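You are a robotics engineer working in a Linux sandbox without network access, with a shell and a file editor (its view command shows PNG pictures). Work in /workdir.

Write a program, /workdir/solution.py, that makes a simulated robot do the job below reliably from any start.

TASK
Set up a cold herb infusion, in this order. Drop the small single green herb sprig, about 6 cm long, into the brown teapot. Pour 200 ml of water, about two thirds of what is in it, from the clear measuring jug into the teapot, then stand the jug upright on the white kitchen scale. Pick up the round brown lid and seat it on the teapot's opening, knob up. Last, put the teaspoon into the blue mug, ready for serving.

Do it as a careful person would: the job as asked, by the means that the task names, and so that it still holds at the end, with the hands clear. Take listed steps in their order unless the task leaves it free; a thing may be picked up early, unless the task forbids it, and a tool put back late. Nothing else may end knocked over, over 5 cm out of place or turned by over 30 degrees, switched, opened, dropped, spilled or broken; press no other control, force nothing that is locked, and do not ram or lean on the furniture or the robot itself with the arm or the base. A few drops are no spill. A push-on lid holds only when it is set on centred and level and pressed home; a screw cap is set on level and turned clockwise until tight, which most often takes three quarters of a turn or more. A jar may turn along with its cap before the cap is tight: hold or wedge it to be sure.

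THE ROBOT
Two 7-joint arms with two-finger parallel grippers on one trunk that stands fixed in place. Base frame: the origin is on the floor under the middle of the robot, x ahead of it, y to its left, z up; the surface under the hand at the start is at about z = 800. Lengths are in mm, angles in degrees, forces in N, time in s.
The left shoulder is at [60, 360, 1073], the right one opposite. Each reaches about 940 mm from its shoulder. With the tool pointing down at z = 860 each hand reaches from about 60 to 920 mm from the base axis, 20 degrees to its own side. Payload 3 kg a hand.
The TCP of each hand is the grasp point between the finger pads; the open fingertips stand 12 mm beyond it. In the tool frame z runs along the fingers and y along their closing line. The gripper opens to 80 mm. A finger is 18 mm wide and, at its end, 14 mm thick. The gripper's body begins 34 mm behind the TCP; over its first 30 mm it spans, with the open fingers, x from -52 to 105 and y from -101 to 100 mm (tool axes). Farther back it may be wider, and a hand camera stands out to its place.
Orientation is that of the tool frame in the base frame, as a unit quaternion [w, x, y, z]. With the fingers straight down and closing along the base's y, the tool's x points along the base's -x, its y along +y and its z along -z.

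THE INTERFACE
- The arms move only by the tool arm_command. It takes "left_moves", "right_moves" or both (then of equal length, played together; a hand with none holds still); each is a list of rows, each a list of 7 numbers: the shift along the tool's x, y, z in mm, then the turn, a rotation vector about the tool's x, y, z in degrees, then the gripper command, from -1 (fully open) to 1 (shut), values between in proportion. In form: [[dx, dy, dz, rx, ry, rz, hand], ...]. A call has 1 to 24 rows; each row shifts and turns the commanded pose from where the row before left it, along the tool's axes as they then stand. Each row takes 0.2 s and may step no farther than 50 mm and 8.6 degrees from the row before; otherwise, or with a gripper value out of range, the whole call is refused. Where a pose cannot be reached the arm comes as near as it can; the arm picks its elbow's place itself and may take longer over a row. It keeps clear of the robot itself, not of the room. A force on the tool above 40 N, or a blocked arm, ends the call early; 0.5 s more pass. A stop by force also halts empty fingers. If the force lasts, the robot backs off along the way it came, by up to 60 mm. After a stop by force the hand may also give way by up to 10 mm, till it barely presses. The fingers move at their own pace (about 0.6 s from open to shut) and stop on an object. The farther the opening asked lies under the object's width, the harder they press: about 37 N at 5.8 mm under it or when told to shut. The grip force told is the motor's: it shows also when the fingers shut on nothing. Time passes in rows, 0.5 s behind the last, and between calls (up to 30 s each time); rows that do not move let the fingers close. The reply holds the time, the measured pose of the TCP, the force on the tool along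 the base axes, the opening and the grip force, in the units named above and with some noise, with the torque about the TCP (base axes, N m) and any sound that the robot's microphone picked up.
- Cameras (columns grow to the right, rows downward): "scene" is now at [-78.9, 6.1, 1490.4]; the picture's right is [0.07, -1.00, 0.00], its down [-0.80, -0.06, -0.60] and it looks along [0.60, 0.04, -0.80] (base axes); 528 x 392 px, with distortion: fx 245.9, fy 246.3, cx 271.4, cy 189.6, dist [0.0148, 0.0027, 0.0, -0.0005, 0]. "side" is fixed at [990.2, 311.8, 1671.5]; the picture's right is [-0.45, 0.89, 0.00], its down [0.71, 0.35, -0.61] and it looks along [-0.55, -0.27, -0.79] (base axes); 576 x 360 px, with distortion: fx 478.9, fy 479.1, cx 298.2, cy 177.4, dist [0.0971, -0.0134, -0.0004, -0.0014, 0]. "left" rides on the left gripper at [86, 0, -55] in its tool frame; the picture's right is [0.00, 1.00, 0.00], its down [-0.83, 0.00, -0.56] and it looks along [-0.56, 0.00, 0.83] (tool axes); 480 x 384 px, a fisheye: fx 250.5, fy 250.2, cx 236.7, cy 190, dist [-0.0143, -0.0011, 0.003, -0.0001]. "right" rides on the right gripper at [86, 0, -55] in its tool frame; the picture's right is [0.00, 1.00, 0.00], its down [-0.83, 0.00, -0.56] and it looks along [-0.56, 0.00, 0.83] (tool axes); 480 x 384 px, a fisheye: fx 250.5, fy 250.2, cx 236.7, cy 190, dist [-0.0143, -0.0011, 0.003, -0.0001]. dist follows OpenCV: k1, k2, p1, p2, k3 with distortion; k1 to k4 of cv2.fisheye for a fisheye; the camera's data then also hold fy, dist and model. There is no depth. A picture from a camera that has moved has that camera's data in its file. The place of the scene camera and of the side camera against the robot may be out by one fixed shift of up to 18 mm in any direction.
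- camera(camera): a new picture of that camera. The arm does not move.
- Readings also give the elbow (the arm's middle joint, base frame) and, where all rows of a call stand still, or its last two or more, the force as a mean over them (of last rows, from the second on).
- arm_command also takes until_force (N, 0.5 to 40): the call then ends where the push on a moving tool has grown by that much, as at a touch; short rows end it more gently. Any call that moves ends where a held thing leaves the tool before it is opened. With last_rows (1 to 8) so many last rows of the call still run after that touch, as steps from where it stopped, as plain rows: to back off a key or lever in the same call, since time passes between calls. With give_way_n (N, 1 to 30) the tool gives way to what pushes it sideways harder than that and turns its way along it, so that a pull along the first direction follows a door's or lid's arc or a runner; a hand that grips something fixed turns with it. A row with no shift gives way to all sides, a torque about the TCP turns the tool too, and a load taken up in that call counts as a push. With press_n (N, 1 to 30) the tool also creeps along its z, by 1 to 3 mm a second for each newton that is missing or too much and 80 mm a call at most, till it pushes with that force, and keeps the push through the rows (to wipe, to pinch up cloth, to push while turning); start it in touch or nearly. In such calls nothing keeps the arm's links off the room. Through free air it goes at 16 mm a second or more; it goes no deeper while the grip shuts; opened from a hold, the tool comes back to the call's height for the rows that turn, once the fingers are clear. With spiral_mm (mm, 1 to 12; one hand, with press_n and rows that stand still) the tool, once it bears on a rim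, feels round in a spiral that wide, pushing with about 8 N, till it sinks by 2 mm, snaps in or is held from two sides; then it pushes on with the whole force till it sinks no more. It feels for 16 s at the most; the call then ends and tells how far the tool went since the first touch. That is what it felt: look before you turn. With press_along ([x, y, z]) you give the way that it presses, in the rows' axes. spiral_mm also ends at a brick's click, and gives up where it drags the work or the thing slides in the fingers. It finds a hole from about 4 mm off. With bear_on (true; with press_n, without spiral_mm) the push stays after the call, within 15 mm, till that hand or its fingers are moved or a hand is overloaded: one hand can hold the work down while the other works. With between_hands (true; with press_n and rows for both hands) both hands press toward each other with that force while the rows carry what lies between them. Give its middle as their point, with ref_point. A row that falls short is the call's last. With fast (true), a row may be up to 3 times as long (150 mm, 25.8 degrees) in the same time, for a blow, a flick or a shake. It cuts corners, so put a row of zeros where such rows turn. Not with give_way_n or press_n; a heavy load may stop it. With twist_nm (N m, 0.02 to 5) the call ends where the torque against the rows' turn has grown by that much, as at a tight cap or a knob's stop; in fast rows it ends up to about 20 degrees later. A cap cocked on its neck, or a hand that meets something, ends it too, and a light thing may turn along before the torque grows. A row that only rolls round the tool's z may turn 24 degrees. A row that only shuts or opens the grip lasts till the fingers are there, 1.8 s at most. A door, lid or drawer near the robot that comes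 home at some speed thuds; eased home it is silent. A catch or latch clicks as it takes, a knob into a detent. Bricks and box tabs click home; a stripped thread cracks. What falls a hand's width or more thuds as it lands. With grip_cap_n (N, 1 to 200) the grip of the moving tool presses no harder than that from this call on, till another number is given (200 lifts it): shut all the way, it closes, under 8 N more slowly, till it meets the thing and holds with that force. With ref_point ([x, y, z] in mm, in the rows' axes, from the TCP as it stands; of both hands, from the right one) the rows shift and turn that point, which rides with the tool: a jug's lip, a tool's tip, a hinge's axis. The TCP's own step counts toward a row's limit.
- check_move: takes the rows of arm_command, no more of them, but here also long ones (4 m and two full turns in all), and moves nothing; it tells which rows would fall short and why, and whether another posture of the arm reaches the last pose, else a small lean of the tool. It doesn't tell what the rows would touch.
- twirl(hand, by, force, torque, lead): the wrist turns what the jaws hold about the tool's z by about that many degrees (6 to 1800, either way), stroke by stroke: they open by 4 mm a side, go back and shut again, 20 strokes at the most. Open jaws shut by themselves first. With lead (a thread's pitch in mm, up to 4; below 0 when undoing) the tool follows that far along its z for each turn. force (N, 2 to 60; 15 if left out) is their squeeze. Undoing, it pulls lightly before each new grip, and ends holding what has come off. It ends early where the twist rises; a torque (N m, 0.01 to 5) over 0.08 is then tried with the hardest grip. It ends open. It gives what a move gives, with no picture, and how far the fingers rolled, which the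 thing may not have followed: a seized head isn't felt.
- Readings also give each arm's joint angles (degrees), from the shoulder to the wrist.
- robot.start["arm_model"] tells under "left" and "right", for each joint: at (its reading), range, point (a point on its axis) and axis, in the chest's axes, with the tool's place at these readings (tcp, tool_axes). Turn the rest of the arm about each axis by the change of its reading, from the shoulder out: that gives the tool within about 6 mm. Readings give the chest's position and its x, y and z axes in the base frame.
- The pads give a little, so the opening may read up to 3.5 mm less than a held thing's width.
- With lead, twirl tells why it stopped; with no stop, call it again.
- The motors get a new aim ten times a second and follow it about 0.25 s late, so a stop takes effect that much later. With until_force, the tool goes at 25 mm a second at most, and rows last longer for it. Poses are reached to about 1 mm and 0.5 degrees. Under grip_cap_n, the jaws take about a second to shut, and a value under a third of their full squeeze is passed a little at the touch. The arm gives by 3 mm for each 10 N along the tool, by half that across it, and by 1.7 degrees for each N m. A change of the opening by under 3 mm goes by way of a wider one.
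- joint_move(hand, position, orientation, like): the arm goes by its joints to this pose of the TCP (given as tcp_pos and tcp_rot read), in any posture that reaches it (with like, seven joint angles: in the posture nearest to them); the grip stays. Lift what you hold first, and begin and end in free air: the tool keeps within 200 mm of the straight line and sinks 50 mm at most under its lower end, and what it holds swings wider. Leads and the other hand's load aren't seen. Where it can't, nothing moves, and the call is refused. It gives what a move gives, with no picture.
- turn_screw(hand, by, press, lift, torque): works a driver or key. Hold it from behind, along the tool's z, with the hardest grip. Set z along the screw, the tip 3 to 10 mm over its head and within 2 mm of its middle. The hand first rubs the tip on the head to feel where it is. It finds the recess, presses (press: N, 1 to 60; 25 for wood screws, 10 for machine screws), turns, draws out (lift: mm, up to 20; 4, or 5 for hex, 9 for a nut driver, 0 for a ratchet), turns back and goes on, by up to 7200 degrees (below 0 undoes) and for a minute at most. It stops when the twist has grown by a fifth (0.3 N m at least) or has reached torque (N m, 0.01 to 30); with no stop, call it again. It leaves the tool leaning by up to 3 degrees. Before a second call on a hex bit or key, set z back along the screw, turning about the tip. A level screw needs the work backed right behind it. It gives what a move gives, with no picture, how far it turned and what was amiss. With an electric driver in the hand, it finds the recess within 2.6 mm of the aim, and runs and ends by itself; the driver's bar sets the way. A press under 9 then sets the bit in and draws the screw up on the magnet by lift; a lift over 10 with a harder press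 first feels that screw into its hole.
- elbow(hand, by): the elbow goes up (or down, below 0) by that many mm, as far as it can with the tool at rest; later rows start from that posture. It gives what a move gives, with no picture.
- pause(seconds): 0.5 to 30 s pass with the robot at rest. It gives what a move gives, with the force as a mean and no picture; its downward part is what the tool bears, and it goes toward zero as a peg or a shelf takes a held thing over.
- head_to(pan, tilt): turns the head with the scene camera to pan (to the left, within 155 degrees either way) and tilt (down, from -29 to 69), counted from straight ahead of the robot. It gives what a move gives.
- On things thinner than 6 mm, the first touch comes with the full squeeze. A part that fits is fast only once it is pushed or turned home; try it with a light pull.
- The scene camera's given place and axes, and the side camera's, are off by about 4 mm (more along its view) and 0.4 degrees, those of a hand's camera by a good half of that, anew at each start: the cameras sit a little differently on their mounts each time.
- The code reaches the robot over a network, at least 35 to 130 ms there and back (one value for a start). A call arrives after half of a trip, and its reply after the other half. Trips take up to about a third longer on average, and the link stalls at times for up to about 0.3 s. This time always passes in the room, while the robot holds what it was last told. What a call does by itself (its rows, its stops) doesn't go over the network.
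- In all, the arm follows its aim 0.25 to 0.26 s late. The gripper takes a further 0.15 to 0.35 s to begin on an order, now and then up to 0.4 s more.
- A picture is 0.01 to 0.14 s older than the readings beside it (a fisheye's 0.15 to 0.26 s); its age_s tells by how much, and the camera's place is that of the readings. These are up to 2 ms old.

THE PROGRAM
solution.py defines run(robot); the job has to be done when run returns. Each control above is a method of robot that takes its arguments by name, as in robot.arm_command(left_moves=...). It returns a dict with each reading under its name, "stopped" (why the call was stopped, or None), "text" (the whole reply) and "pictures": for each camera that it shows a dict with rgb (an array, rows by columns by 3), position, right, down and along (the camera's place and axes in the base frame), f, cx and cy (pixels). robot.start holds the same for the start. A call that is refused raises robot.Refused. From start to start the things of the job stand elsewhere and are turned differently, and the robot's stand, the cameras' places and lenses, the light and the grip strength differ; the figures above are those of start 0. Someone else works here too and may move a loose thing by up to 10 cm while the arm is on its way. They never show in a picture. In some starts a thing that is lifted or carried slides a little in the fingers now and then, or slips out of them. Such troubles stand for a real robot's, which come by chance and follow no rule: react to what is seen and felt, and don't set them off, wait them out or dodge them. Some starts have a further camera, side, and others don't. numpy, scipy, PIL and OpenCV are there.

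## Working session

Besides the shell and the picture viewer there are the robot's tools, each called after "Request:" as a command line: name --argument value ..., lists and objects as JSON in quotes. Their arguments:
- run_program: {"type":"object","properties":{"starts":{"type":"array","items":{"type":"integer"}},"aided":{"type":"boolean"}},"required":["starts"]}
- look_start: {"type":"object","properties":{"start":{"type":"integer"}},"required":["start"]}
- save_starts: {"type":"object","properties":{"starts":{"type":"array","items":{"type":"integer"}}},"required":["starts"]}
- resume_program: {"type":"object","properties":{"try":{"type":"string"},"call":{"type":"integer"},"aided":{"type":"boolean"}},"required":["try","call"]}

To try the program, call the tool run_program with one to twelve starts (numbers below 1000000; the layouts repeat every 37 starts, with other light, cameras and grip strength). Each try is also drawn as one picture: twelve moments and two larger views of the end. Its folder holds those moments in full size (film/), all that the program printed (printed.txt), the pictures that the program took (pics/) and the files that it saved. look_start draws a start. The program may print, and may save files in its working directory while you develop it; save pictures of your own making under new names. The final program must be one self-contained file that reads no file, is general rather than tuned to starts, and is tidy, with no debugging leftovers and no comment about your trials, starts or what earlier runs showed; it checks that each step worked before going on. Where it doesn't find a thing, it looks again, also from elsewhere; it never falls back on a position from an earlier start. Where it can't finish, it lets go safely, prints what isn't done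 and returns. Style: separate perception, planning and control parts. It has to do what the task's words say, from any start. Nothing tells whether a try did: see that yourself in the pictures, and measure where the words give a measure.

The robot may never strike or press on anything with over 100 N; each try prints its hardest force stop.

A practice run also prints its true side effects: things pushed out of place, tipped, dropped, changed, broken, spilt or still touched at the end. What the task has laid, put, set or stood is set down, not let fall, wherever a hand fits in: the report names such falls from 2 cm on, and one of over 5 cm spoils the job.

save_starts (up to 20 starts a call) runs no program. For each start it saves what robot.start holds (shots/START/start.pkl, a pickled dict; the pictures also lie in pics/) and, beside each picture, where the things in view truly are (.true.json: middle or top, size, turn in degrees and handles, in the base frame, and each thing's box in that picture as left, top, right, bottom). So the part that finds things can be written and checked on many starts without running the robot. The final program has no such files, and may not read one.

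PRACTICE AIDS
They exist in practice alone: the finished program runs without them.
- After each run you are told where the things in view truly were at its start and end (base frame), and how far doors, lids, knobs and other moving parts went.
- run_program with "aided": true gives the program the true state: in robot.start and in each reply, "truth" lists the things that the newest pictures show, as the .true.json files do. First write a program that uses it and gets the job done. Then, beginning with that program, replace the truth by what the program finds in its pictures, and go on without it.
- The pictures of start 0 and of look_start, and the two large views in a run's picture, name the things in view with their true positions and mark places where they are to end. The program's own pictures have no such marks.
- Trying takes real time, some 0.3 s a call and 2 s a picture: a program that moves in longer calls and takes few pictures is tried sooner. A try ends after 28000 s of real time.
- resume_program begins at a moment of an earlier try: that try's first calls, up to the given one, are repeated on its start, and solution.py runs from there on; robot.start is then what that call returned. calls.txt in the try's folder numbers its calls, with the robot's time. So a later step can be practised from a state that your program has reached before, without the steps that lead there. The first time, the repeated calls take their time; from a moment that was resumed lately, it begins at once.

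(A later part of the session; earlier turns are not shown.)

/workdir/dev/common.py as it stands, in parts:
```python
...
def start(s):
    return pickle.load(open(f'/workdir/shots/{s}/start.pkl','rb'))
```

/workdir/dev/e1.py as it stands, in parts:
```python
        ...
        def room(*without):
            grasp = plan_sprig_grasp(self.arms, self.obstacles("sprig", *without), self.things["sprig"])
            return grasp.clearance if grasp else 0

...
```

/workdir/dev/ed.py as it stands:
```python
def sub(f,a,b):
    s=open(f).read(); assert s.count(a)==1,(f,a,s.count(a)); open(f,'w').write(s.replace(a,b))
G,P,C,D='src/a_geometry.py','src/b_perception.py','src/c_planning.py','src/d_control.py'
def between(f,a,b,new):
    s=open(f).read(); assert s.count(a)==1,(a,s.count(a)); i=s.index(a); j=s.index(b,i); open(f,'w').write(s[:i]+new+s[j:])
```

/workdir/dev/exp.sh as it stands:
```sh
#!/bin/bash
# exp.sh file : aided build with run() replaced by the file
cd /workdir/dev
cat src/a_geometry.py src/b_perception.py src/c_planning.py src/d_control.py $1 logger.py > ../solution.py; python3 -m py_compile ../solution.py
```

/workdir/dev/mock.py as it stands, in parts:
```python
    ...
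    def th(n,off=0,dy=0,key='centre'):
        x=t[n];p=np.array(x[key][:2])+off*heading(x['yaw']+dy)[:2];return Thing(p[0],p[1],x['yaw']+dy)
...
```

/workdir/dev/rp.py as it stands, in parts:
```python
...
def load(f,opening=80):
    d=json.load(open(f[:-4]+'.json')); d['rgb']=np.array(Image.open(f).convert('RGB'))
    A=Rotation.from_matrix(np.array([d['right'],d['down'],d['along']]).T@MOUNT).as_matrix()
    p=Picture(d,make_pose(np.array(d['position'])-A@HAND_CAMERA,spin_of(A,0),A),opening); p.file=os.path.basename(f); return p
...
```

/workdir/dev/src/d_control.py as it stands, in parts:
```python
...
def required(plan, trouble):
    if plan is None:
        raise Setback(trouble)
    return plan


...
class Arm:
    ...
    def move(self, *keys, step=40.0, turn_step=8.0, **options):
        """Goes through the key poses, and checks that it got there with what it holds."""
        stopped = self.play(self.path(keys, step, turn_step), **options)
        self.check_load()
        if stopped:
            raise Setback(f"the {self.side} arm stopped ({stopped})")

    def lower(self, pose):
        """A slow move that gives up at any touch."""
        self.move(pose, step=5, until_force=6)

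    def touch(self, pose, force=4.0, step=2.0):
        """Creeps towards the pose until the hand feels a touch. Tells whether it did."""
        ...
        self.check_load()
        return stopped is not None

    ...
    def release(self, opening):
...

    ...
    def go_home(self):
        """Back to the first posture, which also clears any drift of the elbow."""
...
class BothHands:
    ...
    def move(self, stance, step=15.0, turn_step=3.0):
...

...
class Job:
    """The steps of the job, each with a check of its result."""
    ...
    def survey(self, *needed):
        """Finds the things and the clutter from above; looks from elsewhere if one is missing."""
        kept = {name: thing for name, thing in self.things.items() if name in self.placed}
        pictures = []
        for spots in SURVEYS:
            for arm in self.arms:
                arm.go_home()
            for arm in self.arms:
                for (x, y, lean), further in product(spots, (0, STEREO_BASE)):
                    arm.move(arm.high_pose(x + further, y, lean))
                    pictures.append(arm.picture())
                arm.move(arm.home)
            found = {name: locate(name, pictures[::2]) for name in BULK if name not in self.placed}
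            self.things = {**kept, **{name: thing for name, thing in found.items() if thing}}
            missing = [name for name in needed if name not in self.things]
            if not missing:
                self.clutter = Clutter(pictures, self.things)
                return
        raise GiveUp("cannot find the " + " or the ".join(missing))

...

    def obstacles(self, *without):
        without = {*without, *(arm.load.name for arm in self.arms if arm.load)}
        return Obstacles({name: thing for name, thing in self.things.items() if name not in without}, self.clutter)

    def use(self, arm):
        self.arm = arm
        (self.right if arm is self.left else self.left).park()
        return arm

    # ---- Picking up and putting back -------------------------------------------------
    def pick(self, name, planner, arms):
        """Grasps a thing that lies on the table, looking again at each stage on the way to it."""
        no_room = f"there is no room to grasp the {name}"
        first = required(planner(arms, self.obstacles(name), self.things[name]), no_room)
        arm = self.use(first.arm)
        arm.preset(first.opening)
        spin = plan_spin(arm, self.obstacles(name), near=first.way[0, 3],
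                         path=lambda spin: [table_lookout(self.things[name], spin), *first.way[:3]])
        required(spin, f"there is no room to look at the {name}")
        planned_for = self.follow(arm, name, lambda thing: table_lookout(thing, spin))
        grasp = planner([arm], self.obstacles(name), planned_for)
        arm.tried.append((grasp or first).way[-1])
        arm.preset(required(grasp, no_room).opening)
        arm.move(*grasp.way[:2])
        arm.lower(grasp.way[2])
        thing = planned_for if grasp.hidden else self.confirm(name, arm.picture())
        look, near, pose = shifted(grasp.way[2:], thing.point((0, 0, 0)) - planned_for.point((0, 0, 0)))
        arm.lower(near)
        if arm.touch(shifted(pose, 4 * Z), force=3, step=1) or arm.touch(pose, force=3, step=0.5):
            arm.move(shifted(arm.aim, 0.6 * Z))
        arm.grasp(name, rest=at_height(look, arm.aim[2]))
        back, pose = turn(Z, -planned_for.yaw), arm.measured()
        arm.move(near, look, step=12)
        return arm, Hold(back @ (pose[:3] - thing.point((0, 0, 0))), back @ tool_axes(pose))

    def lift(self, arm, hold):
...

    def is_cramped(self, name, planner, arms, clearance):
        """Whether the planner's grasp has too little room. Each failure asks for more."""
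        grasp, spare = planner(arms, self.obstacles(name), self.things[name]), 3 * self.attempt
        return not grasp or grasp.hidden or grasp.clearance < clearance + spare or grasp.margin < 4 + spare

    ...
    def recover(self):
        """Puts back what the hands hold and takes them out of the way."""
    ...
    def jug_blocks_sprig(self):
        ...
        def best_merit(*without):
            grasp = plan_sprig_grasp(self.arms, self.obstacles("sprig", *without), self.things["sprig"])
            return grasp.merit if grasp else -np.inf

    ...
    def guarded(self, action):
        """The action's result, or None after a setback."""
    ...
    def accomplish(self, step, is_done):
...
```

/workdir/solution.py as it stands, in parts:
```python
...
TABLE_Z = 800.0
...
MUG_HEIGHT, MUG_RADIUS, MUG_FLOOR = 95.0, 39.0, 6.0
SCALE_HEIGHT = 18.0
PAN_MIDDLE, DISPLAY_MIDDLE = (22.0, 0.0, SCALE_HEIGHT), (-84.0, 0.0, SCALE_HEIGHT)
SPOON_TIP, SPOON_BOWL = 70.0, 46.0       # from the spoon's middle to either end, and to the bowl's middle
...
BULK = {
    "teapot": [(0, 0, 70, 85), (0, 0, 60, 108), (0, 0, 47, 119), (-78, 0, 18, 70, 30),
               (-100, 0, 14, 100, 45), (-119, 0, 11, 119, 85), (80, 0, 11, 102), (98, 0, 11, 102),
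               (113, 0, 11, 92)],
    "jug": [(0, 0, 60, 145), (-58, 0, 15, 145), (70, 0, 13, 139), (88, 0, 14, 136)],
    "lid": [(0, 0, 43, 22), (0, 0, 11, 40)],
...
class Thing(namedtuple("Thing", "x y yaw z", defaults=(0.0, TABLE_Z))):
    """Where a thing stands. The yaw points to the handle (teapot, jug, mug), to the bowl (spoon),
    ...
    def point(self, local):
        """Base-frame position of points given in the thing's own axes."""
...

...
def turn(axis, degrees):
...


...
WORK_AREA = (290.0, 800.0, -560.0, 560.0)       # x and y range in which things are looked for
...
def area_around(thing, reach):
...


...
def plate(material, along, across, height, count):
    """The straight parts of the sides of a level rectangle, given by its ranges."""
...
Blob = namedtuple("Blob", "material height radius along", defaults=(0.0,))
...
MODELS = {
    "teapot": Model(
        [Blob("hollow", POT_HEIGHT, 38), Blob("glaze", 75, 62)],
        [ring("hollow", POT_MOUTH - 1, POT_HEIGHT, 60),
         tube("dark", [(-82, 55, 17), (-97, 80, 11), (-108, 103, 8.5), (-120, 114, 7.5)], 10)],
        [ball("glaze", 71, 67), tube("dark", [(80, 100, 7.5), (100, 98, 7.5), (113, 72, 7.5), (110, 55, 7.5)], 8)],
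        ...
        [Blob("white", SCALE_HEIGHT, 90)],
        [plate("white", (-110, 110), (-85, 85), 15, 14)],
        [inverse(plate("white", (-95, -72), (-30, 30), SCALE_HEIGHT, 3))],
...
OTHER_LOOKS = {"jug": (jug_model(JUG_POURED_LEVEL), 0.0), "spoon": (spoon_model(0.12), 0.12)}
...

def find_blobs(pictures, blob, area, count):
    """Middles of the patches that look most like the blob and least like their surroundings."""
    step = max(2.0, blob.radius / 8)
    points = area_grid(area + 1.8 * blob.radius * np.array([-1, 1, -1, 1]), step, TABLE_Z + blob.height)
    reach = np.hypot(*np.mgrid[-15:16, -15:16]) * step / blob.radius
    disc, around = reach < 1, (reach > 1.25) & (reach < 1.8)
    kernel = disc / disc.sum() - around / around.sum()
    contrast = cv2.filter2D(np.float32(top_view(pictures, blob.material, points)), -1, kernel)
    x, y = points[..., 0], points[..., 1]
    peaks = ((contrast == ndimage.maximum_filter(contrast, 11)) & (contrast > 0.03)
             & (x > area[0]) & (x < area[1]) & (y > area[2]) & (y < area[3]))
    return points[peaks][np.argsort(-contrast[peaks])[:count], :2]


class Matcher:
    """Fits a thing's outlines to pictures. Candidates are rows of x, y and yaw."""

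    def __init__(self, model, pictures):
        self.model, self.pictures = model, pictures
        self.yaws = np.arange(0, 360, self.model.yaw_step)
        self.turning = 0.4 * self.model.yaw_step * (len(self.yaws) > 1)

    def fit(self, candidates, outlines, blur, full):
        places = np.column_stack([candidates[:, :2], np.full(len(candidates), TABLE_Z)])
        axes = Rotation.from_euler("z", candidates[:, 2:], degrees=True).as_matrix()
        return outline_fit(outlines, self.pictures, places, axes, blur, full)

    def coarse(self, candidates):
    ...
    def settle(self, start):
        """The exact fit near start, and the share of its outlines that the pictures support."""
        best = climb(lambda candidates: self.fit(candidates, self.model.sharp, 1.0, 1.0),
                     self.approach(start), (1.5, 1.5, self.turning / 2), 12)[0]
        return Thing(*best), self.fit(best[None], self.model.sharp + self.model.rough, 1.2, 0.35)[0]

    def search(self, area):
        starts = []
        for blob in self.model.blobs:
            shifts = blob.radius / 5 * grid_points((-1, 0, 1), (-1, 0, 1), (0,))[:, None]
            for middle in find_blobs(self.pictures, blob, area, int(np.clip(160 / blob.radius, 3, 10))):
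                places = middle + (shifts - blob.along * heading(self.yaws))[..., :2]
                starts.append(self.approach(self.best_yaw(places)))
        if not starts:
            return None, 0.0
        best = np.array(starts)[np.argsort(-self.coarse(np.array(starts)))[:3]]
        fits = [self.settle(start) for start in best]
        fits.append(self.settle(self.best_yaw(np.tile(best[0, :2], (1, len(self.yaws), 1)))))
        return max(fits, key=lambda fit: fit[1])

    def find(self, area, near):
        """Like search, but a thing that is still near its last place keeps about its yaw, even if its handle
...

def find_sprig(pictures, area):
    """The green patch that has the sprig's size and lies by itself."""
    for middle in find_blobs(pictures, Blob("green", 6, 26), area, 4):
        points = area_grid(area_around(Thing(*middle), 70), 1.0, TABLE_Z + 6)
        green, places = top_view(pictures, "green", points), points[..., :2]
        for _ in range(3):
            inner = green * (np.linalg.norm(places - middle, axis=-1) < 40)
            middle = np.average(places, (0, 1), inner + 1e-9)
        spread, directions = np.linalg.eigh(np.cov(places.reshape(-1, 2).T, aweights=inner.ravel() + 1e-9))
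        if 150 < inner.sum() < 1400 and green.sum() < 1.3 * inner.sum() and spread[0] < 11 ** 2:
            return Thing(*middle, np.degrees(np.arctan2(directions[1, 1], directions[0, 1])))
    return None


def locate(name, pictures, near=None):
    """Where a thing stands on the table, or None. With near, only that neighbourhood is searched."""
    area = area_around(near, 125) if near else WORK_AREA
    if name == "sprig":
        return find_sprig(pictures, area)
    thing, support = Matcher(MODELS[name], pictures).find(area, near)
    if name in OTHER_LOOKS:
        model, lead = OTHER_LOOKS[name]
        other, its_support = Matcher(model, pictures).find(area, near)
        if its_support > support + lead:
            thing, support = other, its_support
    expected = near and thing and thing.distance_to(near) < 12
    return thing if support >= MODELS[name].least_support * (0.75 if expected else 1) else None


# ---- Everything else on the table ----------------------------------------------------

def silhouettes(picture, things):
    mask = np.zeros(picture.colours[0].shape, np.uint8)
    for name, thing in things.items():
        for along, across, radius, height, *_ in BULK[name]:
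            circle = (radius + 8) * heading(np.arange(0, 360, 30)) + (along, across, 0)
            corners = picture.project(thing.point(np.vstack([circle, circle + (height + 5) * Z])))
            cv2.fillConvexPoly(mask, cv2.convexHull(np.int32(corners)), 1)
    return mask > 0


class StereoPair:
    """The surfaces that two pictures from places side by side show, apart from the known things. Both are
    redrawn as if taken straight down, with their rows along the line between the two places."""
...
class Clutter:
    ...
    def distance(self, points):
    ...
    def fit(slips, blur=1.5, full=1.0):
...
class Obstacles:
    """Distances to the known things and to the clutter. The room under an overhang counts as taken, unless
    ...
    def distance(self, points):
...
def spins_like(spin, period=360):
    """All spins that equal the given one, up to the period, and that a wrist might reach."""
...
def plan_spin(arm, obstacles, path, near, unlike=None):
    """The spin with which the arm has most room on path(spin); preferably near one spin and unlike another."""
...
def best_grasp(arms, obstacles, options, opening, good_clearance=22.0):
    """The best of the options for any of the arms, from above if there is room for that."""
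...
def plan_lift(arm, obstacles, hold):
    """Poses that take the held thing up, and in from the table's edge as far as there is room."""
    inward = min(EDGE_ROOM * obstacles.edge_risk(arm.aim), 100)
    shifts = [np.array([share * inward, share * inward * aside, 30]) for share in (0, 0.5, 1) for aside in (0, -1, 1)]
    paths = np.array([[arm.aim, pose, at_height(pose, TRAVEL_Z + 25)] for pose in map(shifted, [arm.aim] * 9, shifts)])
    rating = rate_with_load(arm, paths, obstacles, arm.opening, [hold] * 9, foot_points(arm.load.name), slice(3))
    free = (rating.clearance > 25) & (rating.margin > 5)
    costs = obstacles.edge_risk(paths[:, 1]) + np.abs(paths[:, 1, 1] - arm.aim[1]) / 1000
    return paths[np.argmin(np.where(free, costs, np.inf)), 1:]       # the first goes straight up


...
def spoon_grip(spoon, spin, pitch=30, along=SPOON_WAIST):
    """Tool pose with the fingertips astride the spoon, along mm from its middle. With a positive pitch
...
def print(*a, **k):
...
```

```bash
cd /workdir/dev; cat > /tmp/e.py <<'EOF'
exec(open('ed.py').read())
sub(G,"SCALE_HEIGHT = 18.0\n","SCALE_HEIGHT, SCALE_ALONG, SCALE_ACROSS = 18.0, (-110.0, 110.0), (-85.0, 85.0)\n")
sub(P,'plate("white", (-110, 110), (-85, 85), 15, 14)','plate("white", SCALE_ALONG, SCALE_ACROSS, 15, 14)')
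sub(P,"def find_blobs(pictures, blob, area, count):","def find_blobs(pictures, blob, area, floor, count):")
sub(P,"step, TABLE_Z + blob.height)","step, floor + blob.height)")
sub(P,'''    """Fits a thing's outlines to pictures. Candidates are rows of x, y and yaw."""

    def __init__(self, model, pictures):
        self.model, self.pictures = model, pictures
''','''    """Fits the outlines of a thing that stands at the floor's height. Candidates are rows of x, y and yaw."""

    def __init__(self, model, pictures, floor):
        self.model, self.pictures, self.floor = model, pictures, floor
''')
sub(P,"np.full(len(candidates), TABLE_Z)])","np.full(len(candidates), self.floor)])")
sub(P,"return Thing(*best), self.fit(","return Thing(*best, self.floor), self.fit(")
sub(P,"find_blobs(self.pictures, blob, area, int(","find_blobs(self.pictures, blob, area, self.floor, int(")
sub(P,"def find_sprig(pictures, area):","def find_sprig(pictures, area, floor):")
sub(P,'Blob("green", 6, 26), area, 4):','Blob("green", 6, 26), area, floor, 4):')
sub(P,"70), 1.0, TABLE_Z + 6)","70), 1.0, floor + 6)")
sub(P,"directions[0, 1])))\n","directions[0, 1])), floor)\n")
between(P,'''    """Where a thing stands on the table, or None.''','''    if name in OTHER_LOOKS''','''    """Where a thing stands on the table, or None. With near, only that neighbourhood and height is searched."""
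    area, floor = (area_around(near, 125), near.z) if near else (WORK_AREA, TABLE_Z)
    if name == "sprig":
        return find_sprig(pictures, area, floor)
    thing, support = Matcher(MODELS[name], pictures, floor).find(area, near)
''')
sub(P,"Matcher(model, pictures).find","Matcher(model, pictures, floor).find")
sub(P,'''(0.75 if expected else 1) else None

''','''(0.75 if expected else 1) else None


def is_over(scale, thing):
    along, across, _ = (thing.point((0, 0, 0)) - scale.point((0, 0, 0))) @ turn(Z, scale.yaw)
    return abs(along) < SCALE_ALONG[1] and abs(across) < SCALE_ACROSS[1]


def locate_all(pictures, known):
    """The known things, and all others that show on the table or on the scale."""
    things = {name: known.get(name) or locate(name, pictures) for name in BULK}
    for name in things.keys() - {"scale", *known}:
        if things[name] and things["scale"] and is_over(things["scale"], things[name]):
            things[name] = locate(name, pictures, things[name]._replace(z=TABLE_Z + SCALE_HEIGHT))
    return {name: thing for name, thing in things.items() if thing}

''')
between(D,"            found = {name: locate(","            missing =","            self.things = locate_all(pictures[::2], kept)\n")
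between(D,"    def obstacles(self, *without):","    def use(",'''    def obstacles(self, *without):
        without = {*without, *(arm.load.name for arm in self.arms if arm.load)}
        return Obstacles({name: thing for name, thing in self.things.items() if name not in without}, self.clutter)

    def around(self, name, *without):
        """What is in the way of a grasp: not the thing itself, nor the scale if it lies on that."""
        return self.obstacles(name, *without, *["scale"] * (self.things[name].z > TABLE_Z))

''')
sub(D,'''        no_room = f"there is no room to grasp the {name}"
        first = required(planner(arms, self.obstacles(name), self.things[name]), no_room)''','''        obstacles, no_room = self.around(name), f"there is no room to grasp the {name}"
        first = required(planner(arms, obstacles, self.things[name]), no_room)''')
sub(D,"plan_spin(arm, self.obstacles(name), near=first","plan_spin(arm, obstacles, near=first")
sub(D,"planner([arm], self.obstacles(name), planned_for)","planner([arm], obstacles, planned_for)")
sub(D,"planner(arms, self.obstacles(name), self.things[name]), 3 *","planner(arms, self.around(name), self.things[name]), 3 *")
sub(D,'self.obstacles("sprig", *without)','self.around("sprig", *without)')
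sub(D,'*["scale"] * (self.things[name].z > TABLE_Z))','*(["scale"] if self.things[name].z > TABLE_Z else []))')
sub(C,'''as far as there is room."""
    inward''','''as far as the table is free."""
    inward''')
sub(C,'''    free = (rating.clearance > 25) & (rating.margin > 5)
''','''    below = obstacles.distance(paths[:, 1, :3] * (1, 1, 0) + (TABLE_Z + 5) * Z)
    free = (rating.clearance > 25) & (rating.margin > 5) & (below > 45)
''')
EOF
python3 /tmp/e.py; grep -n "Matcher\|find_blobs\|find_sprig" ds.py rp.py | head; grep -n '"scale"\]\|things\["lid"\]\|things\["jug"\] =' src/d_control.py
cat > exp_tight.py <<'EOF'

def _place(job,name,planner,target,opening):
    job.survey(name,'teapot'); t=target(job); real=job.things[name]
    g=planner(job.arms,job.obstacles(name,*['scale']*(t.z>TABLE_Z)),t)
    if not g: print(name,'no set-up'); return
    def same(arms,obstacles,th):
        d=0 if name=='lid' else th.yaw-t.yaw; p=g.way[-1].copy(); p[:3]=th.point((0,0,0))+turn(Z,d)@(p[:3]-t.point((0,0,0)))
        return best_grasp(arms,obstacles,[(np.r_[p[:3],s,p[4:]],0) for s in spins_like(p[3]+d,180 if name=='sprig' and abs(p[5])<1 else 360)],opening)
    arm,hold=job.pick(name,same,[g.arm]); job.lift(arm,hold)
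    arm.move(*g.way[:2],step=20); arm.lower(g.way[2]); arm.lower(g.way[3]); arm.touch(g.way[4],force=3,step=1); arm.release(g.opening)
    arm.move(*g.way[3:0:-1],step=12); arm.go_home()
    for a in job.arms: a.tried.clear()
    print('SET',name,np.round(np.array(t[:3])-(job.things['teapot'][:3] if name!='spoon' else (job.clutter.table_edge,0,0))).tolist())
def run(robot):
    job=Job(robot); rng=np.random.default_rng(int(robot.start['left_tcp_pos'][0]*10))
    def by_pot(spots):
        s=spots[rng.integers(len(spots))]
        return lambda job:Thing(*job.things['teapot'].point((*s,0))[:2],rng.uniform(0,180))
    def on_pan(job): return Thing(*job.things['scale'].point((rng.uniform(-30,80),rng.uniform(-60,0),0))[:2],rng.uniform(0,180),818.)
    def flat(arms,obstacles,sp): return best_grasp(arms[1:],obstacles,[(spoon_grip(sp,s,0),0) for s in spins_like(sp.yaw,180)],30)
    for name,planner,target,op,step,done in (
        ('sprig',plan_sprig_grasp,on_pan if MODE=='pan' else by_pot([(-120,-25),(-135,-10),(-100,-45),(-125,0)]),54,job.drop_sprig,job.sprig_is_done),
        ('lid',plan_lid_shift,on_pan if MODE=='pan' else by_pot([(-108,-22),(-125,-28),(-112,-12)]),38,job.seat_lid,job.lid_is_done)):
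        try:
            job.attempt=0; job.guarded(lambda:_place(job,name,planner,target,op))
            job.accomplish(step,done); print(name,'DONE')
        except Exception as e: print(name,'FAILED',repr(e),__import__('traceback').format_exc()[-300:] if not isinstance(e,GiveUp) else ''); job.recover()
    job.recover()
EOF
timeout 200 python3 mock.py 0 34 4 ; ./exp.sh exp_tight.py; echo "TAIL = 900; MODE='pan'" >> ../solution.py
```

```text
340:        return self.obstacles(name, *without, *(["scale"] if self.things[name].z > TABLE_Z else []))
467:        self.things["jug"] = Thing((first.x + second.x) / 2, (first.y + second.y) / 2, yaw)
494:        self.things["jug"] = Thing(*end[[0, 1, 3, 2]])
557:        arm, scale = self.left, self.things["scale"]
575:            scale = self.things["scale"]
590:        weight = self.inspect(self.left, "scale", display_lookout, read_scale, near=self.things["scale"].yaw)
623:        self.things["lid"] = pot._replace(z=TABLE_Z + LID_SEAT_HEIGHT)
34/0 m24 spri l11,26|pour -|pour 45:24,22|rout l12 t140|pour 3:24,22|rout l30 t60|lid_ l14,58|spoo r7,62|spoo r6,62
 4/0 m21 spri l17,41|spri l18,41|pour -|pour 176:22,24|rout l12 t121|pour 4:21,24|rout l30 t40|lid_ r18,36|spoo r10,62
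```

Request:
run_program --starts '[6,21]' --aided true

```text
start 6: the program ran to its end; ended at 259 s after 178 calls; force stops 0; side effects: none; picture: runs/044_start6/film.png
truly, at the start (base frame, mm): marjoram sprig middle [417.0, 204.0, 806.0], turned 88.0 degrees; teapot middle [646.0, 50.0, 859.0], turned 0.0 degrees; measuring jug middle [560.0, 245.0, 872.0], turned -90.0 degrees; kitchen scale pan top [528.0, 450.0, 818.0], turned -90.0 degrees; teapot lid middle [410.0, 60.0, 820.0], turned 113.0 degrees; teaspoon middle [609.0, -123.0, 807.0], turned -116.0 degrees; mug middle [464.0, -166.0, 847.0], turned 34.0 degrees; lemon sign middle [794.0, 310.0, 928.0], turned -84.0 degrees; rose jar clasp middle [754.0, 212.0, 910.0], turned to 9.0 degrees (shut 184.0, open 9.0); bottle cap middle [708.0, 455.0, 913.0], turned 3.0 degrees; bottle cap middle [753.0, 399.0, 913.0], turned 162.0 degrees; rose sign middle [833.0, 222.0, 929.0], turned -90.0 degrees; bottle cap middle [747.0, 441.0, 894.0], turned 108.0 degrees; dropper cap middle [705.0, 497.0, 875.0], turned -117.0 degrees; dropper cap middle [795.0, 398.0, 875.0], turned 160.0 degrees; dropper cap middle [745.0, 480.0, 875.0], turned 73.0 degrees
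truly, at the end (base frame, mm): marjoram sprig middle [649.0, 47.0, 814.0], turned 60.0 degrees; teapot middle [646.0, 50.0, 859.0], turned 0.0 degrees; measuring jug middle [560.0, 245.0, 872.0], turned -90.0 degrees; kitchen scale pan top [528.0, 450.0, 818.0], turned -90.0 degrees; teapot lid middle [650.0, 52.0, 929.0], turned 110.0 degrees; teaspoon middle [609.0, -123.0, 807.0], turned -116.0 degrees; mug middle [464.0, -166.0, 847.0], turned 34.0 degrees; bottle cap middle [708.0, 455.0, 913.0], turned 3.0 degrees; dropper cap middle [705.0, 497.0, 875.0], turned -117.0 degrees; kitchen scale middle [510.0, 450.0, 809.0], turned -90.0 degrees; kitchen scale tare button middle [424.0, 395.0, 819.0], slid to -0.0 (shut 0.0, open 2.0); flour scoop middle [560.0, -405.0, 821.0], turned 174.0 degrees; bottle cap middle [753.0, 399.0, 913.0], turned 162.0 degrees; bottle cap middle [747.0, 441.0, 894.0], turned 108.0 degrees; dropper cap middle [745.0, 480.0, 875.0], turned 73.0 degrees; dropper cap middle [733.0, 522.0, 875.0], turned -134.0 degrees
truly, parts that move: rose jar clasp turns from 184 (shut) to 9 (open) degrees: 9 at the start, 9 to 9 on the way, 9 at the end; kitchen scale tare button slides from 0 (shut) to 2 (open) mm: -0 at the start, -0 to -0 on the way, -0 at the end; chamomile jar clasp turns from 184 (shut) to 9 (open) degrees: 9 at the start, 9 to 9 on the way, 9 at the end; rose jar lid turns from 0 (shut) to 221 (open) degrees: 221 at the start, 221 to 221 on the way, 221 at the end; bottle drawer slides from 0 (shut) to 310 (open) mm: 0 at the start, 0 to 0 on the way, 0 at the end; packing drawer slides from 0 (shut) to 310 (open) mm: 0 at the start, 0 to 0 on the way, 0 at the end
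Setback: there is no room to grasp the sprig. | sprig DONE | Setback: the lid is 78 mm from where it was. | lid DONE

start 21: the program ran to its end; ended at 924 s after 541 calls; force stops 1, the hardest at 40 N; side effects: none; picture: runs/044_start21/film.png
truly, at the start (base frame, mm): marjoram sprig middle [388.0, 62.0, 806.0], turned 74.0 degrees; teapot middle [555.0, -5.0, 859.0], turned -78.0 degrees; measuring jug middle [392.0, 228.0, 872.0], turned 7.0 degrees; kitchen scale pan top [478.0, 400.0, 818.0], turned -90.0 degrees; teapot lid middle [374.0, -83.0, 820.0], turned 53.0 degrees; teaspoon middle [387.0, -189.0, 807.0], turned -169.0 degrees; mug middle [564.0, -279.0, 847.0], turned 90.0 degrees; lemon sign middle [744.0, 260.0, 928.0], turned -84.0 degrees; rose sign middle [783.0, 172.0, 929.0], turned -90.0 degrees; rose jar clasp middle [704.0, 162.0, 910.0], turned to 9.0 degrees (shut 184.0, open 9.0); bottle cap middle [703.0, 349.0, 913.0], turned 162.0 degrees; bottle cap middle [658.0, 405.0, 913.0], turned 3.0 degrees; dropper cap middle [745.0, 348.0, 875.0], turned 160.0 degrees; lemon jar middle [741.0, 265.0, 876.0], turned -90.0 degrees; chamomile jar clasp middle [871.0, 88.0, 994.0], turned to 9.0 degrees (shut 184.0, open 9.0); bottle cap middle [697.0, 391.0, 894.0], turned 108.0 degrees
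truly, at the end (base frame, mm): marjoram sprig middle [456.0, -107.0, 806.0], turned -42.0 degrees; teapot middle [593.0, -6.0, 859.0], turned -61.0 degrees; measuring jug middle [588.0, 226.0, 872.0], turned 6.0 degrees; kitchen scale pan top [478.0, 400.0, 818.0], turned -90.0 degrees; teapot lid middle [594.0, -8.0, 929.0], turned 53.0 degrees; teaspoon middle [387.0, -189.0, 807.0], turned -169.0 degrees; mug middle [564.0, -279.0, 847.0], turned 90.0 degrees; bottle cap middle [658.0, 405.0, 913.0], turned 3.0 degrees; dropper cap middle [655.0, 447.0, 875.0], turned -117.0 degrees; dropper cap middle [683.0, 472.0, 875.0], turned -134.0 degrees; bottle cap middle [703.0, 349.0, 913.0], turned 162.0 degrees; dropper cap middle [695.0, 430.0, 875.0], turned 73.0 degrees; bottle cap middle [697.0, 391.0, 894.0], turned 108.0 degrees; oil bottle middle [732.0, 447.0, 904.0], turned -161.0 degrees; oil bottle middle [658.0, 405.0, 863.0], turned 3.0 degrees; flour scoop middle [510.0, -455.0, 821.0], turned 174.0 degrees
truly, parts that move: rose jar clasp turns from 184 (shut) to 9 (open) degrees: 9 at the start, 9 to 9 on the way, 9 at the end; chamomile jar clasp turns from 184 (shut) to 9 (open) degrees: 9 at the start, 9 to 9 on the way, 9 at the end; kitchen scale tare button slides from 0 (shut) to 2 (open) mm: -0 at the start, -0 to -0 on the way, -0 at the end; rose jar lid turns from 0 (shut) to 221 (open) degrees: 221 at the start, 221 to 221 on the way, 221 at the end; bottle drawer slides from 0 (shut) to 310 (open) mm: 0 at the start, 0 to 0 on the way, 0 at the end; bottle stopper turns from 0 (shut) to 115 (open) degrees: 0 at the start, 0 to 0 on the way, 0 at the end; wire lever turns from 34 (shut) to 0 (open) degrees: 0 at the start, 0 to 0 on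 the way, 0 at the end; packing drawer slides from 0 (shut) to 310 (open) mm: 0 at the start, 0 to 0 on the way, 0 at the end
Setback: the sprig is 83 mm from where it was. | Setback: there is no room to grasp the sprig. | Setback: the right arm stopped (stopped in row 22 (right hand): the force on the tool changed by as much as was asked; the commanded pose now lies on the row's line, as far along as the tool got). | Setback: there is no room to grasp the sprig. | Setback: the fingers missed the sprig: they shut to 0.0 mm. | Setback: there is no room to grasp the sprig. | Setback: there is no room to grasp the sprig. | Setback: the fingers missed the sprig: they shut to 0.3 mm. | Setback: the fingers missed the sprig: they shut to 0.4 mm. | sprig FAILED GiveUp('8 attempts did not do it')  | SET lid [-161.0, 356.0, -260.0] | lid DONE
```

View /workdir/runs/044_start21/film.png

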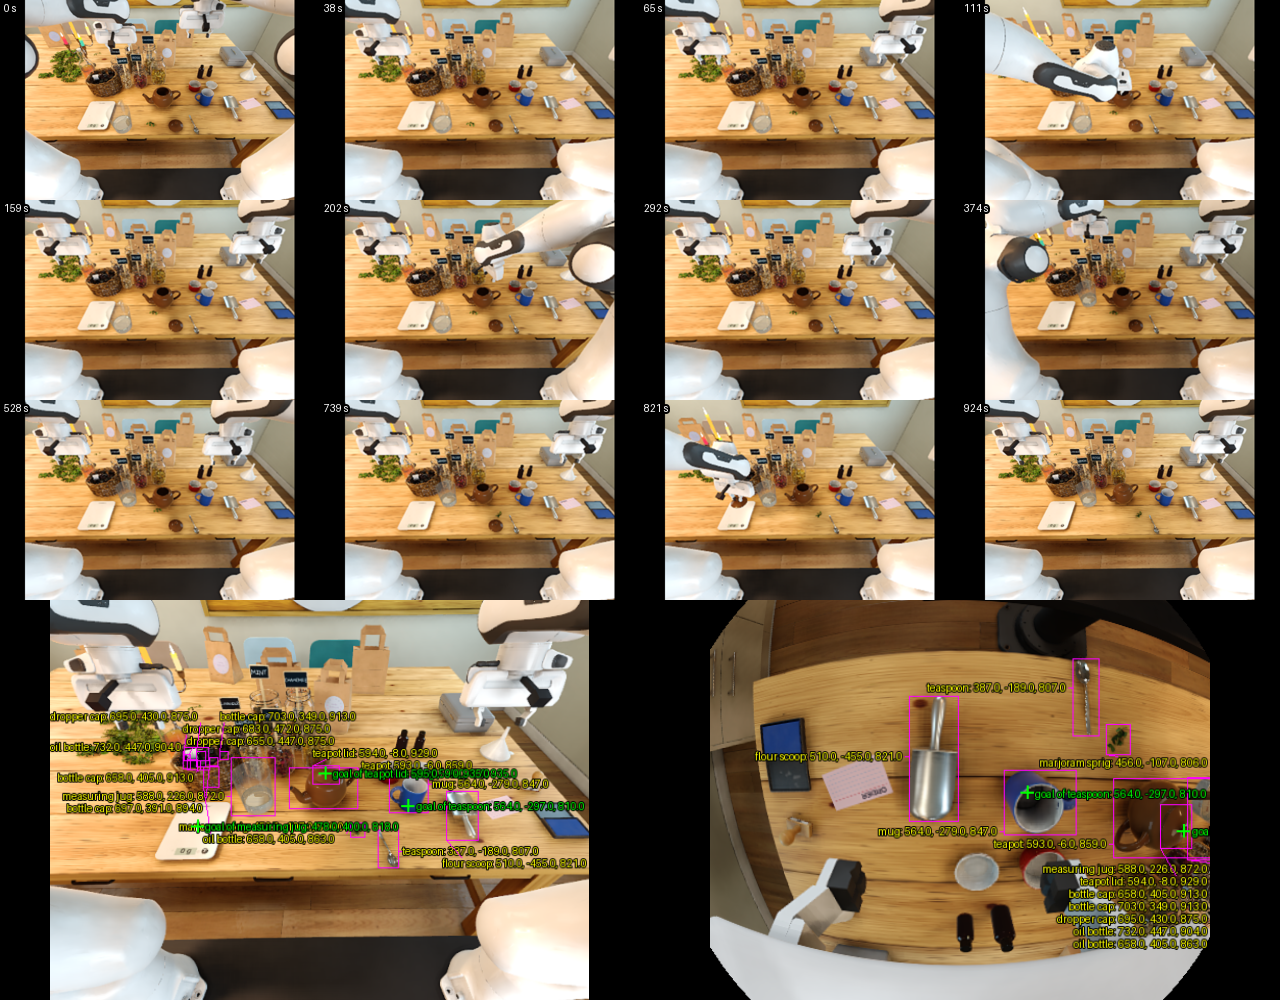

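```bash
cd /workdir; uniq -c runs/044_start21/out.txt | cut -c5-150; cat dev/tr.py; cat dev/q3.py
```

```text
  1 # best_grasp left [436. 363. 833.  21.  -0.  30.  -0.] m1.05 c19
  1 # best_grasp left [ 432.  362.  832. -129.    0.    0.    0.] m1.25 c32
  1 # best_grasp left [ 446.  363.  832. -144.    0.    0.    0.] m0.91 c16
  1 # best_grasp left [ 389.   62.  814. -236.    0.    0.    0.] m1.71 c20
  1 # best_grasp left [ 390.   64.  814. -237.    0.    0.    0.] m1.68 c20
  1 Setback: the sprig is 83 mm from where it was.
  1 # best_grasp None
  1 # best_grasp left [ 467.   49.  815. -176.   -0.   45.    0.] m-3.24 c0
  2 # best_grasp None
  1 # best_grasp left [ 467.   49.  815. -176.   -0.   45.    0.] m-3.24 c0
  4 # best_grasp None
  1 Setback: there is no room to grasp the sprig.
  1 # best_grasp None
  1 # best_grasp right [468.  51. 815. 154.  -0.  45.   0.] m-3.20 c0
  2 # best_grasp None
  1 # best_grasp right [468.  51. 815. 154.  -0.  45.   0.] m-3.20 c0
  2 # best_grasp None
  1 # best_grasp right [471.  54. 815. 154.   0.  45.  -0.] m-3.12 c1
  1 # best_grasp None
  1 Setback: the right arm stopped (stopped in row 22 (right hand): the force on the tool changed by as much as was asked; the commanded pose now 
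  1 # best_grasp None
  1 # best_grasp left [ 468.   51.  815. -207.    0.   45.    0.] m-3.42 c1
  2 # best_grasp None
  1 # best_grasp left [ 468.   51.  815. -207.    0.   45.    0.] m-3.42 c1
  4 # best_grasp None
  1 Setback: there is no room to grasp the sprig.
  1 # best_grasp None
  1 # best_grasp right [467.  48. 815. 185.  -0.  45.   0.] m-2.97 c1
  2 # best_grasp None
  1 # best_grasp right [469.  52. 815. 140.   0.  45.   0.] m-1.75 c9
  1 # best_grasp left [473.  67. 815. 110.  -0.  45.   0.] m-1.21 c4
  1 # best_route az-80 spin10 lift12 [[377, 225, 7], [573, 225, 7], [573, 225, 7]]
  1 # grasp jug 2.5 43.4
  1 # touch let_go_of_jug True 4.8
  1 # best_grasp None
  1 # best_grasp right [468.  51. 815. 154.   0.  45.  -0.] m-1.70 c16
  2 # best_grasp None
  1 # best_grasp right [471.  54. 815. 154.   0.  45.  -0.] m-1.76 c15
  1 # best_grasp None
  2 # touch pick False 0.0
  1 Setback: the fingers missed the sprig: they shut to 0.0 mm.
  9 # best_grasp None
  1 Setback: there is no room to grasp the sprig.
  9 # best_grasp None
  1 Setback: there is no room to grasp the sprig.
  1 # best_grasp None
  1 # best_grasp left [486.  31. 815. 142.  -0.  45.  -0.] m-1.68 c2
  2 # best_grasp None
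  1 # best_grasp left [486.  31. 815. 142.  -0.  45.  -0.] m-1.68 c2
  2 # best_grasp None
  1 # best_grasp left [486.  31. 815. 142.  -0.  45.  -0.] m-1.68 c2
  2 # best_grasp None
  1 # best_grasp left [484.  40. 815. 148.   0.  45.  -0.] m-1.93 c10
  1 # best_grasp None
  2 # touch pick False 0.0
  1   [372] stopped in row 1 (left hand): the force on the tool passed its limit at 40 N (the readings
  1 Setback: the fingers missed the sprig: they shut to 0.3 mm.
  1 # best_grasp right [488.  22. 815. 157.   0.  45.   0.] m-0.13 c8
  1 # best_grasp right [488.  21. 815. 172.  -0.  45.   0.] m-0.04 c10
  1 # best_grasp right [478.  32. 815. 142.   0.  45.  -0.] m-0.21 c17
  1 # best_grasp right [488.  22. 815. 157.   0.  45.   0.] m-0.13 c8
  1 # best_grasp right [488.  21. 815. 172.  -0.  45.   0.] m-0.04 c10
  1 # best_grasp right [478.  32. 815. 142.   0.  45.  -0.] m-0.21 c17
  1 # best_grasp right [488.  22. 815. 157.   0.  45.   0.] m-0.13 c8
  1 # best_grasp right [488.  21. 815. 172.  -0.  45.   0.] m-0.04 c10
  1 # best_grasp right [478.  32. 815. 142.   0.  45.  -0.] m-0.21 c17
  1 # best_grasp right [483.  29. 815. 170.   0.  45.  -0.] m0.61 c13
  1 # best_grasp right [484.  31. 815. 140.  -0.  45.   0.] m-0.29 c13
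  1 # best_grasp right [470.  34. 815. 140.  -0.  45.   0.] m-0.23 c21
  2 # touch pick False 0.0
  1   [423] stopped in row 3 (right hand): the held thing left the tool; the commanded pose is now the
  1 Setback: the fingers missed the sprig: they shut to 0.4 mm.
  1 sprig FAILED GiveUp('8 attempts did not do it') 
  1 # best_grasp left [435. 340. 856. -15.  -0.  15.   0.] m1.87 c35
  1 # best_grasp left [377. -89. 838. -15.  -0.  15.   0.] m1.88 c52
  1 # best_grasp left [374. -84. 838. -15.  -0.  15.   0.] m1.88 c52
  2 # touch pick False 0.0
  1 # grasp lid 18.5 42.6
  1 # touch _place True -0.6
  1 SET lid [-161.0, 356.0, -260.0]
  2 # best_grasp left [435. 334. 856.   0.   0.   0.   0.] m1.78 c38
  1 # best_grasp left [435. 335. 856.   0.   0.   0.   0.] m1.78 c39
  2 # touch pick False 0.0
  1 # grasp lid 18.8 43.0
  1 # lid_slip [-6.8 -0.4  9.2]
  1 # touch seat_lid True 7.5
  1 lid DONE
import pickle,sys,numpy as np
run=sys.argv[1]; a=int(sys.argv[2]); b=int(sys.argv[3]); side=sys.argv[4]; names=sys.argv[5:]
for n,m,c,r,t in pickle.load(open(f'/workdir/runs/{run}/trace.pkl','rb')):
    if a<=n<=b:
        print(n,m[:5],c[:10],'t%.1f'%r['time'],np.round(r[side+'_tcp_pos']).astype(int),'F',r[side+'_wrist_force'],'T',r[side+'_torque'],'w',r[side+'_grip_width'],r[side+'_grip_force'],(r.get('stopped') or '')[:40],r.get('heard',''),
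          *[(k,np.round(t[k].get('centre',t[k].get('top'))).astype(int).tolist(),round(t[k]['yaw']),t[k].get('tilt','')) for k in names if k in t])
exec(open('rp.py').read())
from PIL import ImageDraw
def sheet(run,lo,hi,out,n=4,sc=.66):
    S=sum(surveys(run),[]); F=[f for f in files(run) if f not in S and lo<=int(os.path.basename(f).split('_')[0])<=hi]
    w,h=int(480*sc),int(384*sc); im=Image.new('RGB',(w*n,h*((len(F)+n-1)//n)))
    for i,f in enumerate(F):
        c=Image.open(f).convert('RGB').resize((w,h),Image.LANCZOS); ImageDraw.Draw(c).text((3,3),os.path.basename(f)[:-4]+str(posof(f).round().astype(int)),fill=(255,255,0)); im.paste(c,(w*(i%n),h*(i//n)))
    im.save(out); print([os.path.basename(f)[:-4] for f in F],[os.path.basename(g[0])[:3] for g in surveys(run)])
if __name__=='__main__': sheet(sys.argv[1],int(sys.argv[2]),int(sys.argv[3]),sys.argv[4])
```

```bash
cd /workdir/dev; cat > mv.py <<'EOF'
import pickle,sys,numpy as np
run=sys.argv[1]; last={}
for n,m,c,r,t in pickle.load(open(f'/workdir/runs/{run}/trace.pkl','rb')):
    for k in sys.argv[2:]:
        if k in t:
            v=np.r_[t[k].get('centre',t[k].get('top')),t[k]['yaw']]
            if k not in last or np.abs(v-last[k]).max()>1.5: print(n,'t%.0f'%r['time'],k,np.round(v)); last[k]=v
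    for s in('left','right'):
        if r[s+'_tcp_pos'][2]<900 and m=='arm_command' or np.linalg.norm(r[s+'_wrist_force'])>6: print('   ',n,s[0],np.round(r[s+'_tcp_pos']).astype(int),'F',r[s+'_wrist_force'],'w',r[s+'_grip_width'],(r.get('stopped') or '')[:20])
EOF
python3 mv.py 044_start21 sprig teapot | head -70
```

```text
0 t0 sprig [388.  62. 806.  74.]
0 t0 teapot [555.  -5. 859. -78.]
34 t53 sprig [474.  48. 806.  77.]
    34 l [390  64 874] F [-0.1, 0.5, -0.1] w 54.2 
    113 r [472  54 878] F [-0.3, 0.3, -0.1] w 75.9 stopped in row 22 (r
    246 r [471  54 874] F [0.2, -0.1, -0.8] w 76.0 
    249 r [473  53 835] F [-0.2, 0.5, -0.2] w 76.0 
    250 r [473  54 818] F [0.1, 0.0, -0.7] w 76.0 
    251 r [473  54 815] F [0.6, -0.3, 0.3] w 76.0 
252 t429 sprig [496.  24. 806. 102.]
    252 r [472  54 815] F [-2.6, -0.5, 4.1] w 0.0 
    253 r [472  54 815] F [-0.9, 0.4, 0.6] w 76.2 
    365 l [425  78 865] F [0.3, 0.3, -0.7] w 76.0 
    366 l [425  78 850] F [0.1, 0.6, 0.6] w 76.0 
    369 l [492  29 821] F [0.8, 0.1, 0.6] w 76.0 
    370 l [493  29 819] F [-0.6, -0.8, -0.1] w 76.0 
    371 l [492  29 815] F [-0.3, -0.3, 0.1] w 76.0 
372 t638 sprig [505.  17. 806. 148.]
372 t638 teapot [573.  -3. 862. -80.]
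    372 l [490  30 825] F [-2.0, -0.4, 5.3] w 0.3 stopped in row 1 (le
    373 l [490  29 826] F [-0.3, 0.4, -0.2] w 75.9 
    417 r [483  30 876] F [-0.1, 0.5, -0.1] w 54.0 
    420 r [492  26 836] F [-0.7, -0.9, 1.1] w 54.0 
    421 r [492  26 819] F [0.2, -0.7, 0.2] w 54.0 
    422 r [491  26 815] F [-0.6, 0.0, 1.9] w 54.0 
423 t729 sprig [ 456. -107.  806.  -42.]
423 t729 teapot [576.  -6. 864. -68.]
    423 r [490  26 815] F [0.4, -0.1, -0.3] w 0.4 stopped in row 3 (ri
424 t730 teapot [593.  -6. 859. -62.]
    424 r [490  26 815] F [0.0, 0.4, -0.4] w 54.4 
    468 l [375 -85 898] F [0.7, -0.5, -0.8] w 38.1 
    471 l [371 -86 858] F [0.1, 0.8, 0.6] w 38.1 
    472 l [371 -85 842] F [-0.2, 0.3, -0.1] w 38.1 
    473 l [371 -85 838] F [-0.1, -0.2, 0.4] w 38.1 
    474 l [371 -85 838] F [-0.5, 0.4, 0.6] w 18.5 
    475 l [370 -85 899] F [0.9, -0.5, -0.3] w 18.5 
    479 l [436 339 876] F [0.3, 0.0, -0.9] w 18.5 
    480 l [434 339 855] F [0.7, 0.2, 0.1] w 18.5 stopped in row 20 (l
    481 l [434 339 855] F [-0.5, 0.0, 0.6] w 37.5 
    521 l [433 334 876] F [-0.3, -0.1, -0.3] w 43.5 
    522 l [433 334 862] F [0.1, 0.1, 0.7] w 43.5 
    523 l [433 334 856] F [0.5, 0.6, 0.2] w 43.5 
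    524 l [433 334 856] F [-0.7, -0.5, 0.0] w 18.8 
```

```bash
cd /workdir/dev; cat q5.py; grep -n "" /workdir/runs/044_start21/calls.txt | sed -n '30,44p' | cut -c1-120
```

```text
import sys; sys.argv=sys.argv[:1]+sys.argv[1:]
src=open('mock.py').read().split("MOVE=os.environ")[0]; exec(src)
R=Robot(1); sc=R.T['scale']; cl=RealClutter.__new__(RealClutter); cl.__dict__.update(CD); o=np.array([sc.x-CS[0],sc.y-CS[1]]); cl.AREA=tuple(np.array(RealClutter.AREA)+np.repeat(o,2)); cl.table_edge+=o[0]
arms=[Arm(R,k) for k in('left','right')]
for a in arms: a.aim=a.home; a.reading=dict(a.reading); a.reading[a.side+'_joint angles']=a.home_joints
pot=R.T['teapot']; name=sys.argv[1]
O=Obstacles({k:v for k,v in R.T.items() if k not in(name,'sprig')+(('jug',) if name=='lid' else ())},cl)
def f(a):
    t=Thing(pot.x+a[0],pot.y+a[1],a[2]); t0=time.time()
    if np.hypot(*a[:2])<(98 if name=='lid' else 72): return '     .     '
    g=(plan_lid_grasp if name=='lid' else plan_sprig_grasp)(arms,O,t); k=' '
    if name=='lid' and (not g or g.hidden or g.clearance<3): g=plan_lid_shift(arms,O,t); k='S'
    return '%-11s'%(k+('%.0f p%.0f'%(g.clearance,g.way[-1,5])+'H'*int(g.hidden)+'W'*int(g.way[2,2]-g.way[4,2]<50) if g else 'None'))
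with mp.Pool(2) as p:
  for yaw in map(int,sys.argv[2:]):
    for dx in (-170,-145,-120,-100,-80): print(dx,''.join(p.map(f,[(dx,dy,yaw) for dy in range(-75,76,25)])))
30:30 43.7 s arm_command
31:31 44.8 s pause
32:32 44.9 s camera
33:33 47.8 s arm_command
34:34 52.8 s arm_command
35:35 53.9 s pause
36:36 54.0 s camera
37:37 56.2 s joint_move
38:38 58.6 s arm_command
39:39 60.0 s arm_command
40:40 65.2 s joint_move
41:41 66.6 s arm_command
42:42 67.8 s pause
43:43 67.9 s camera
44:44 68.9 s arm_command
```

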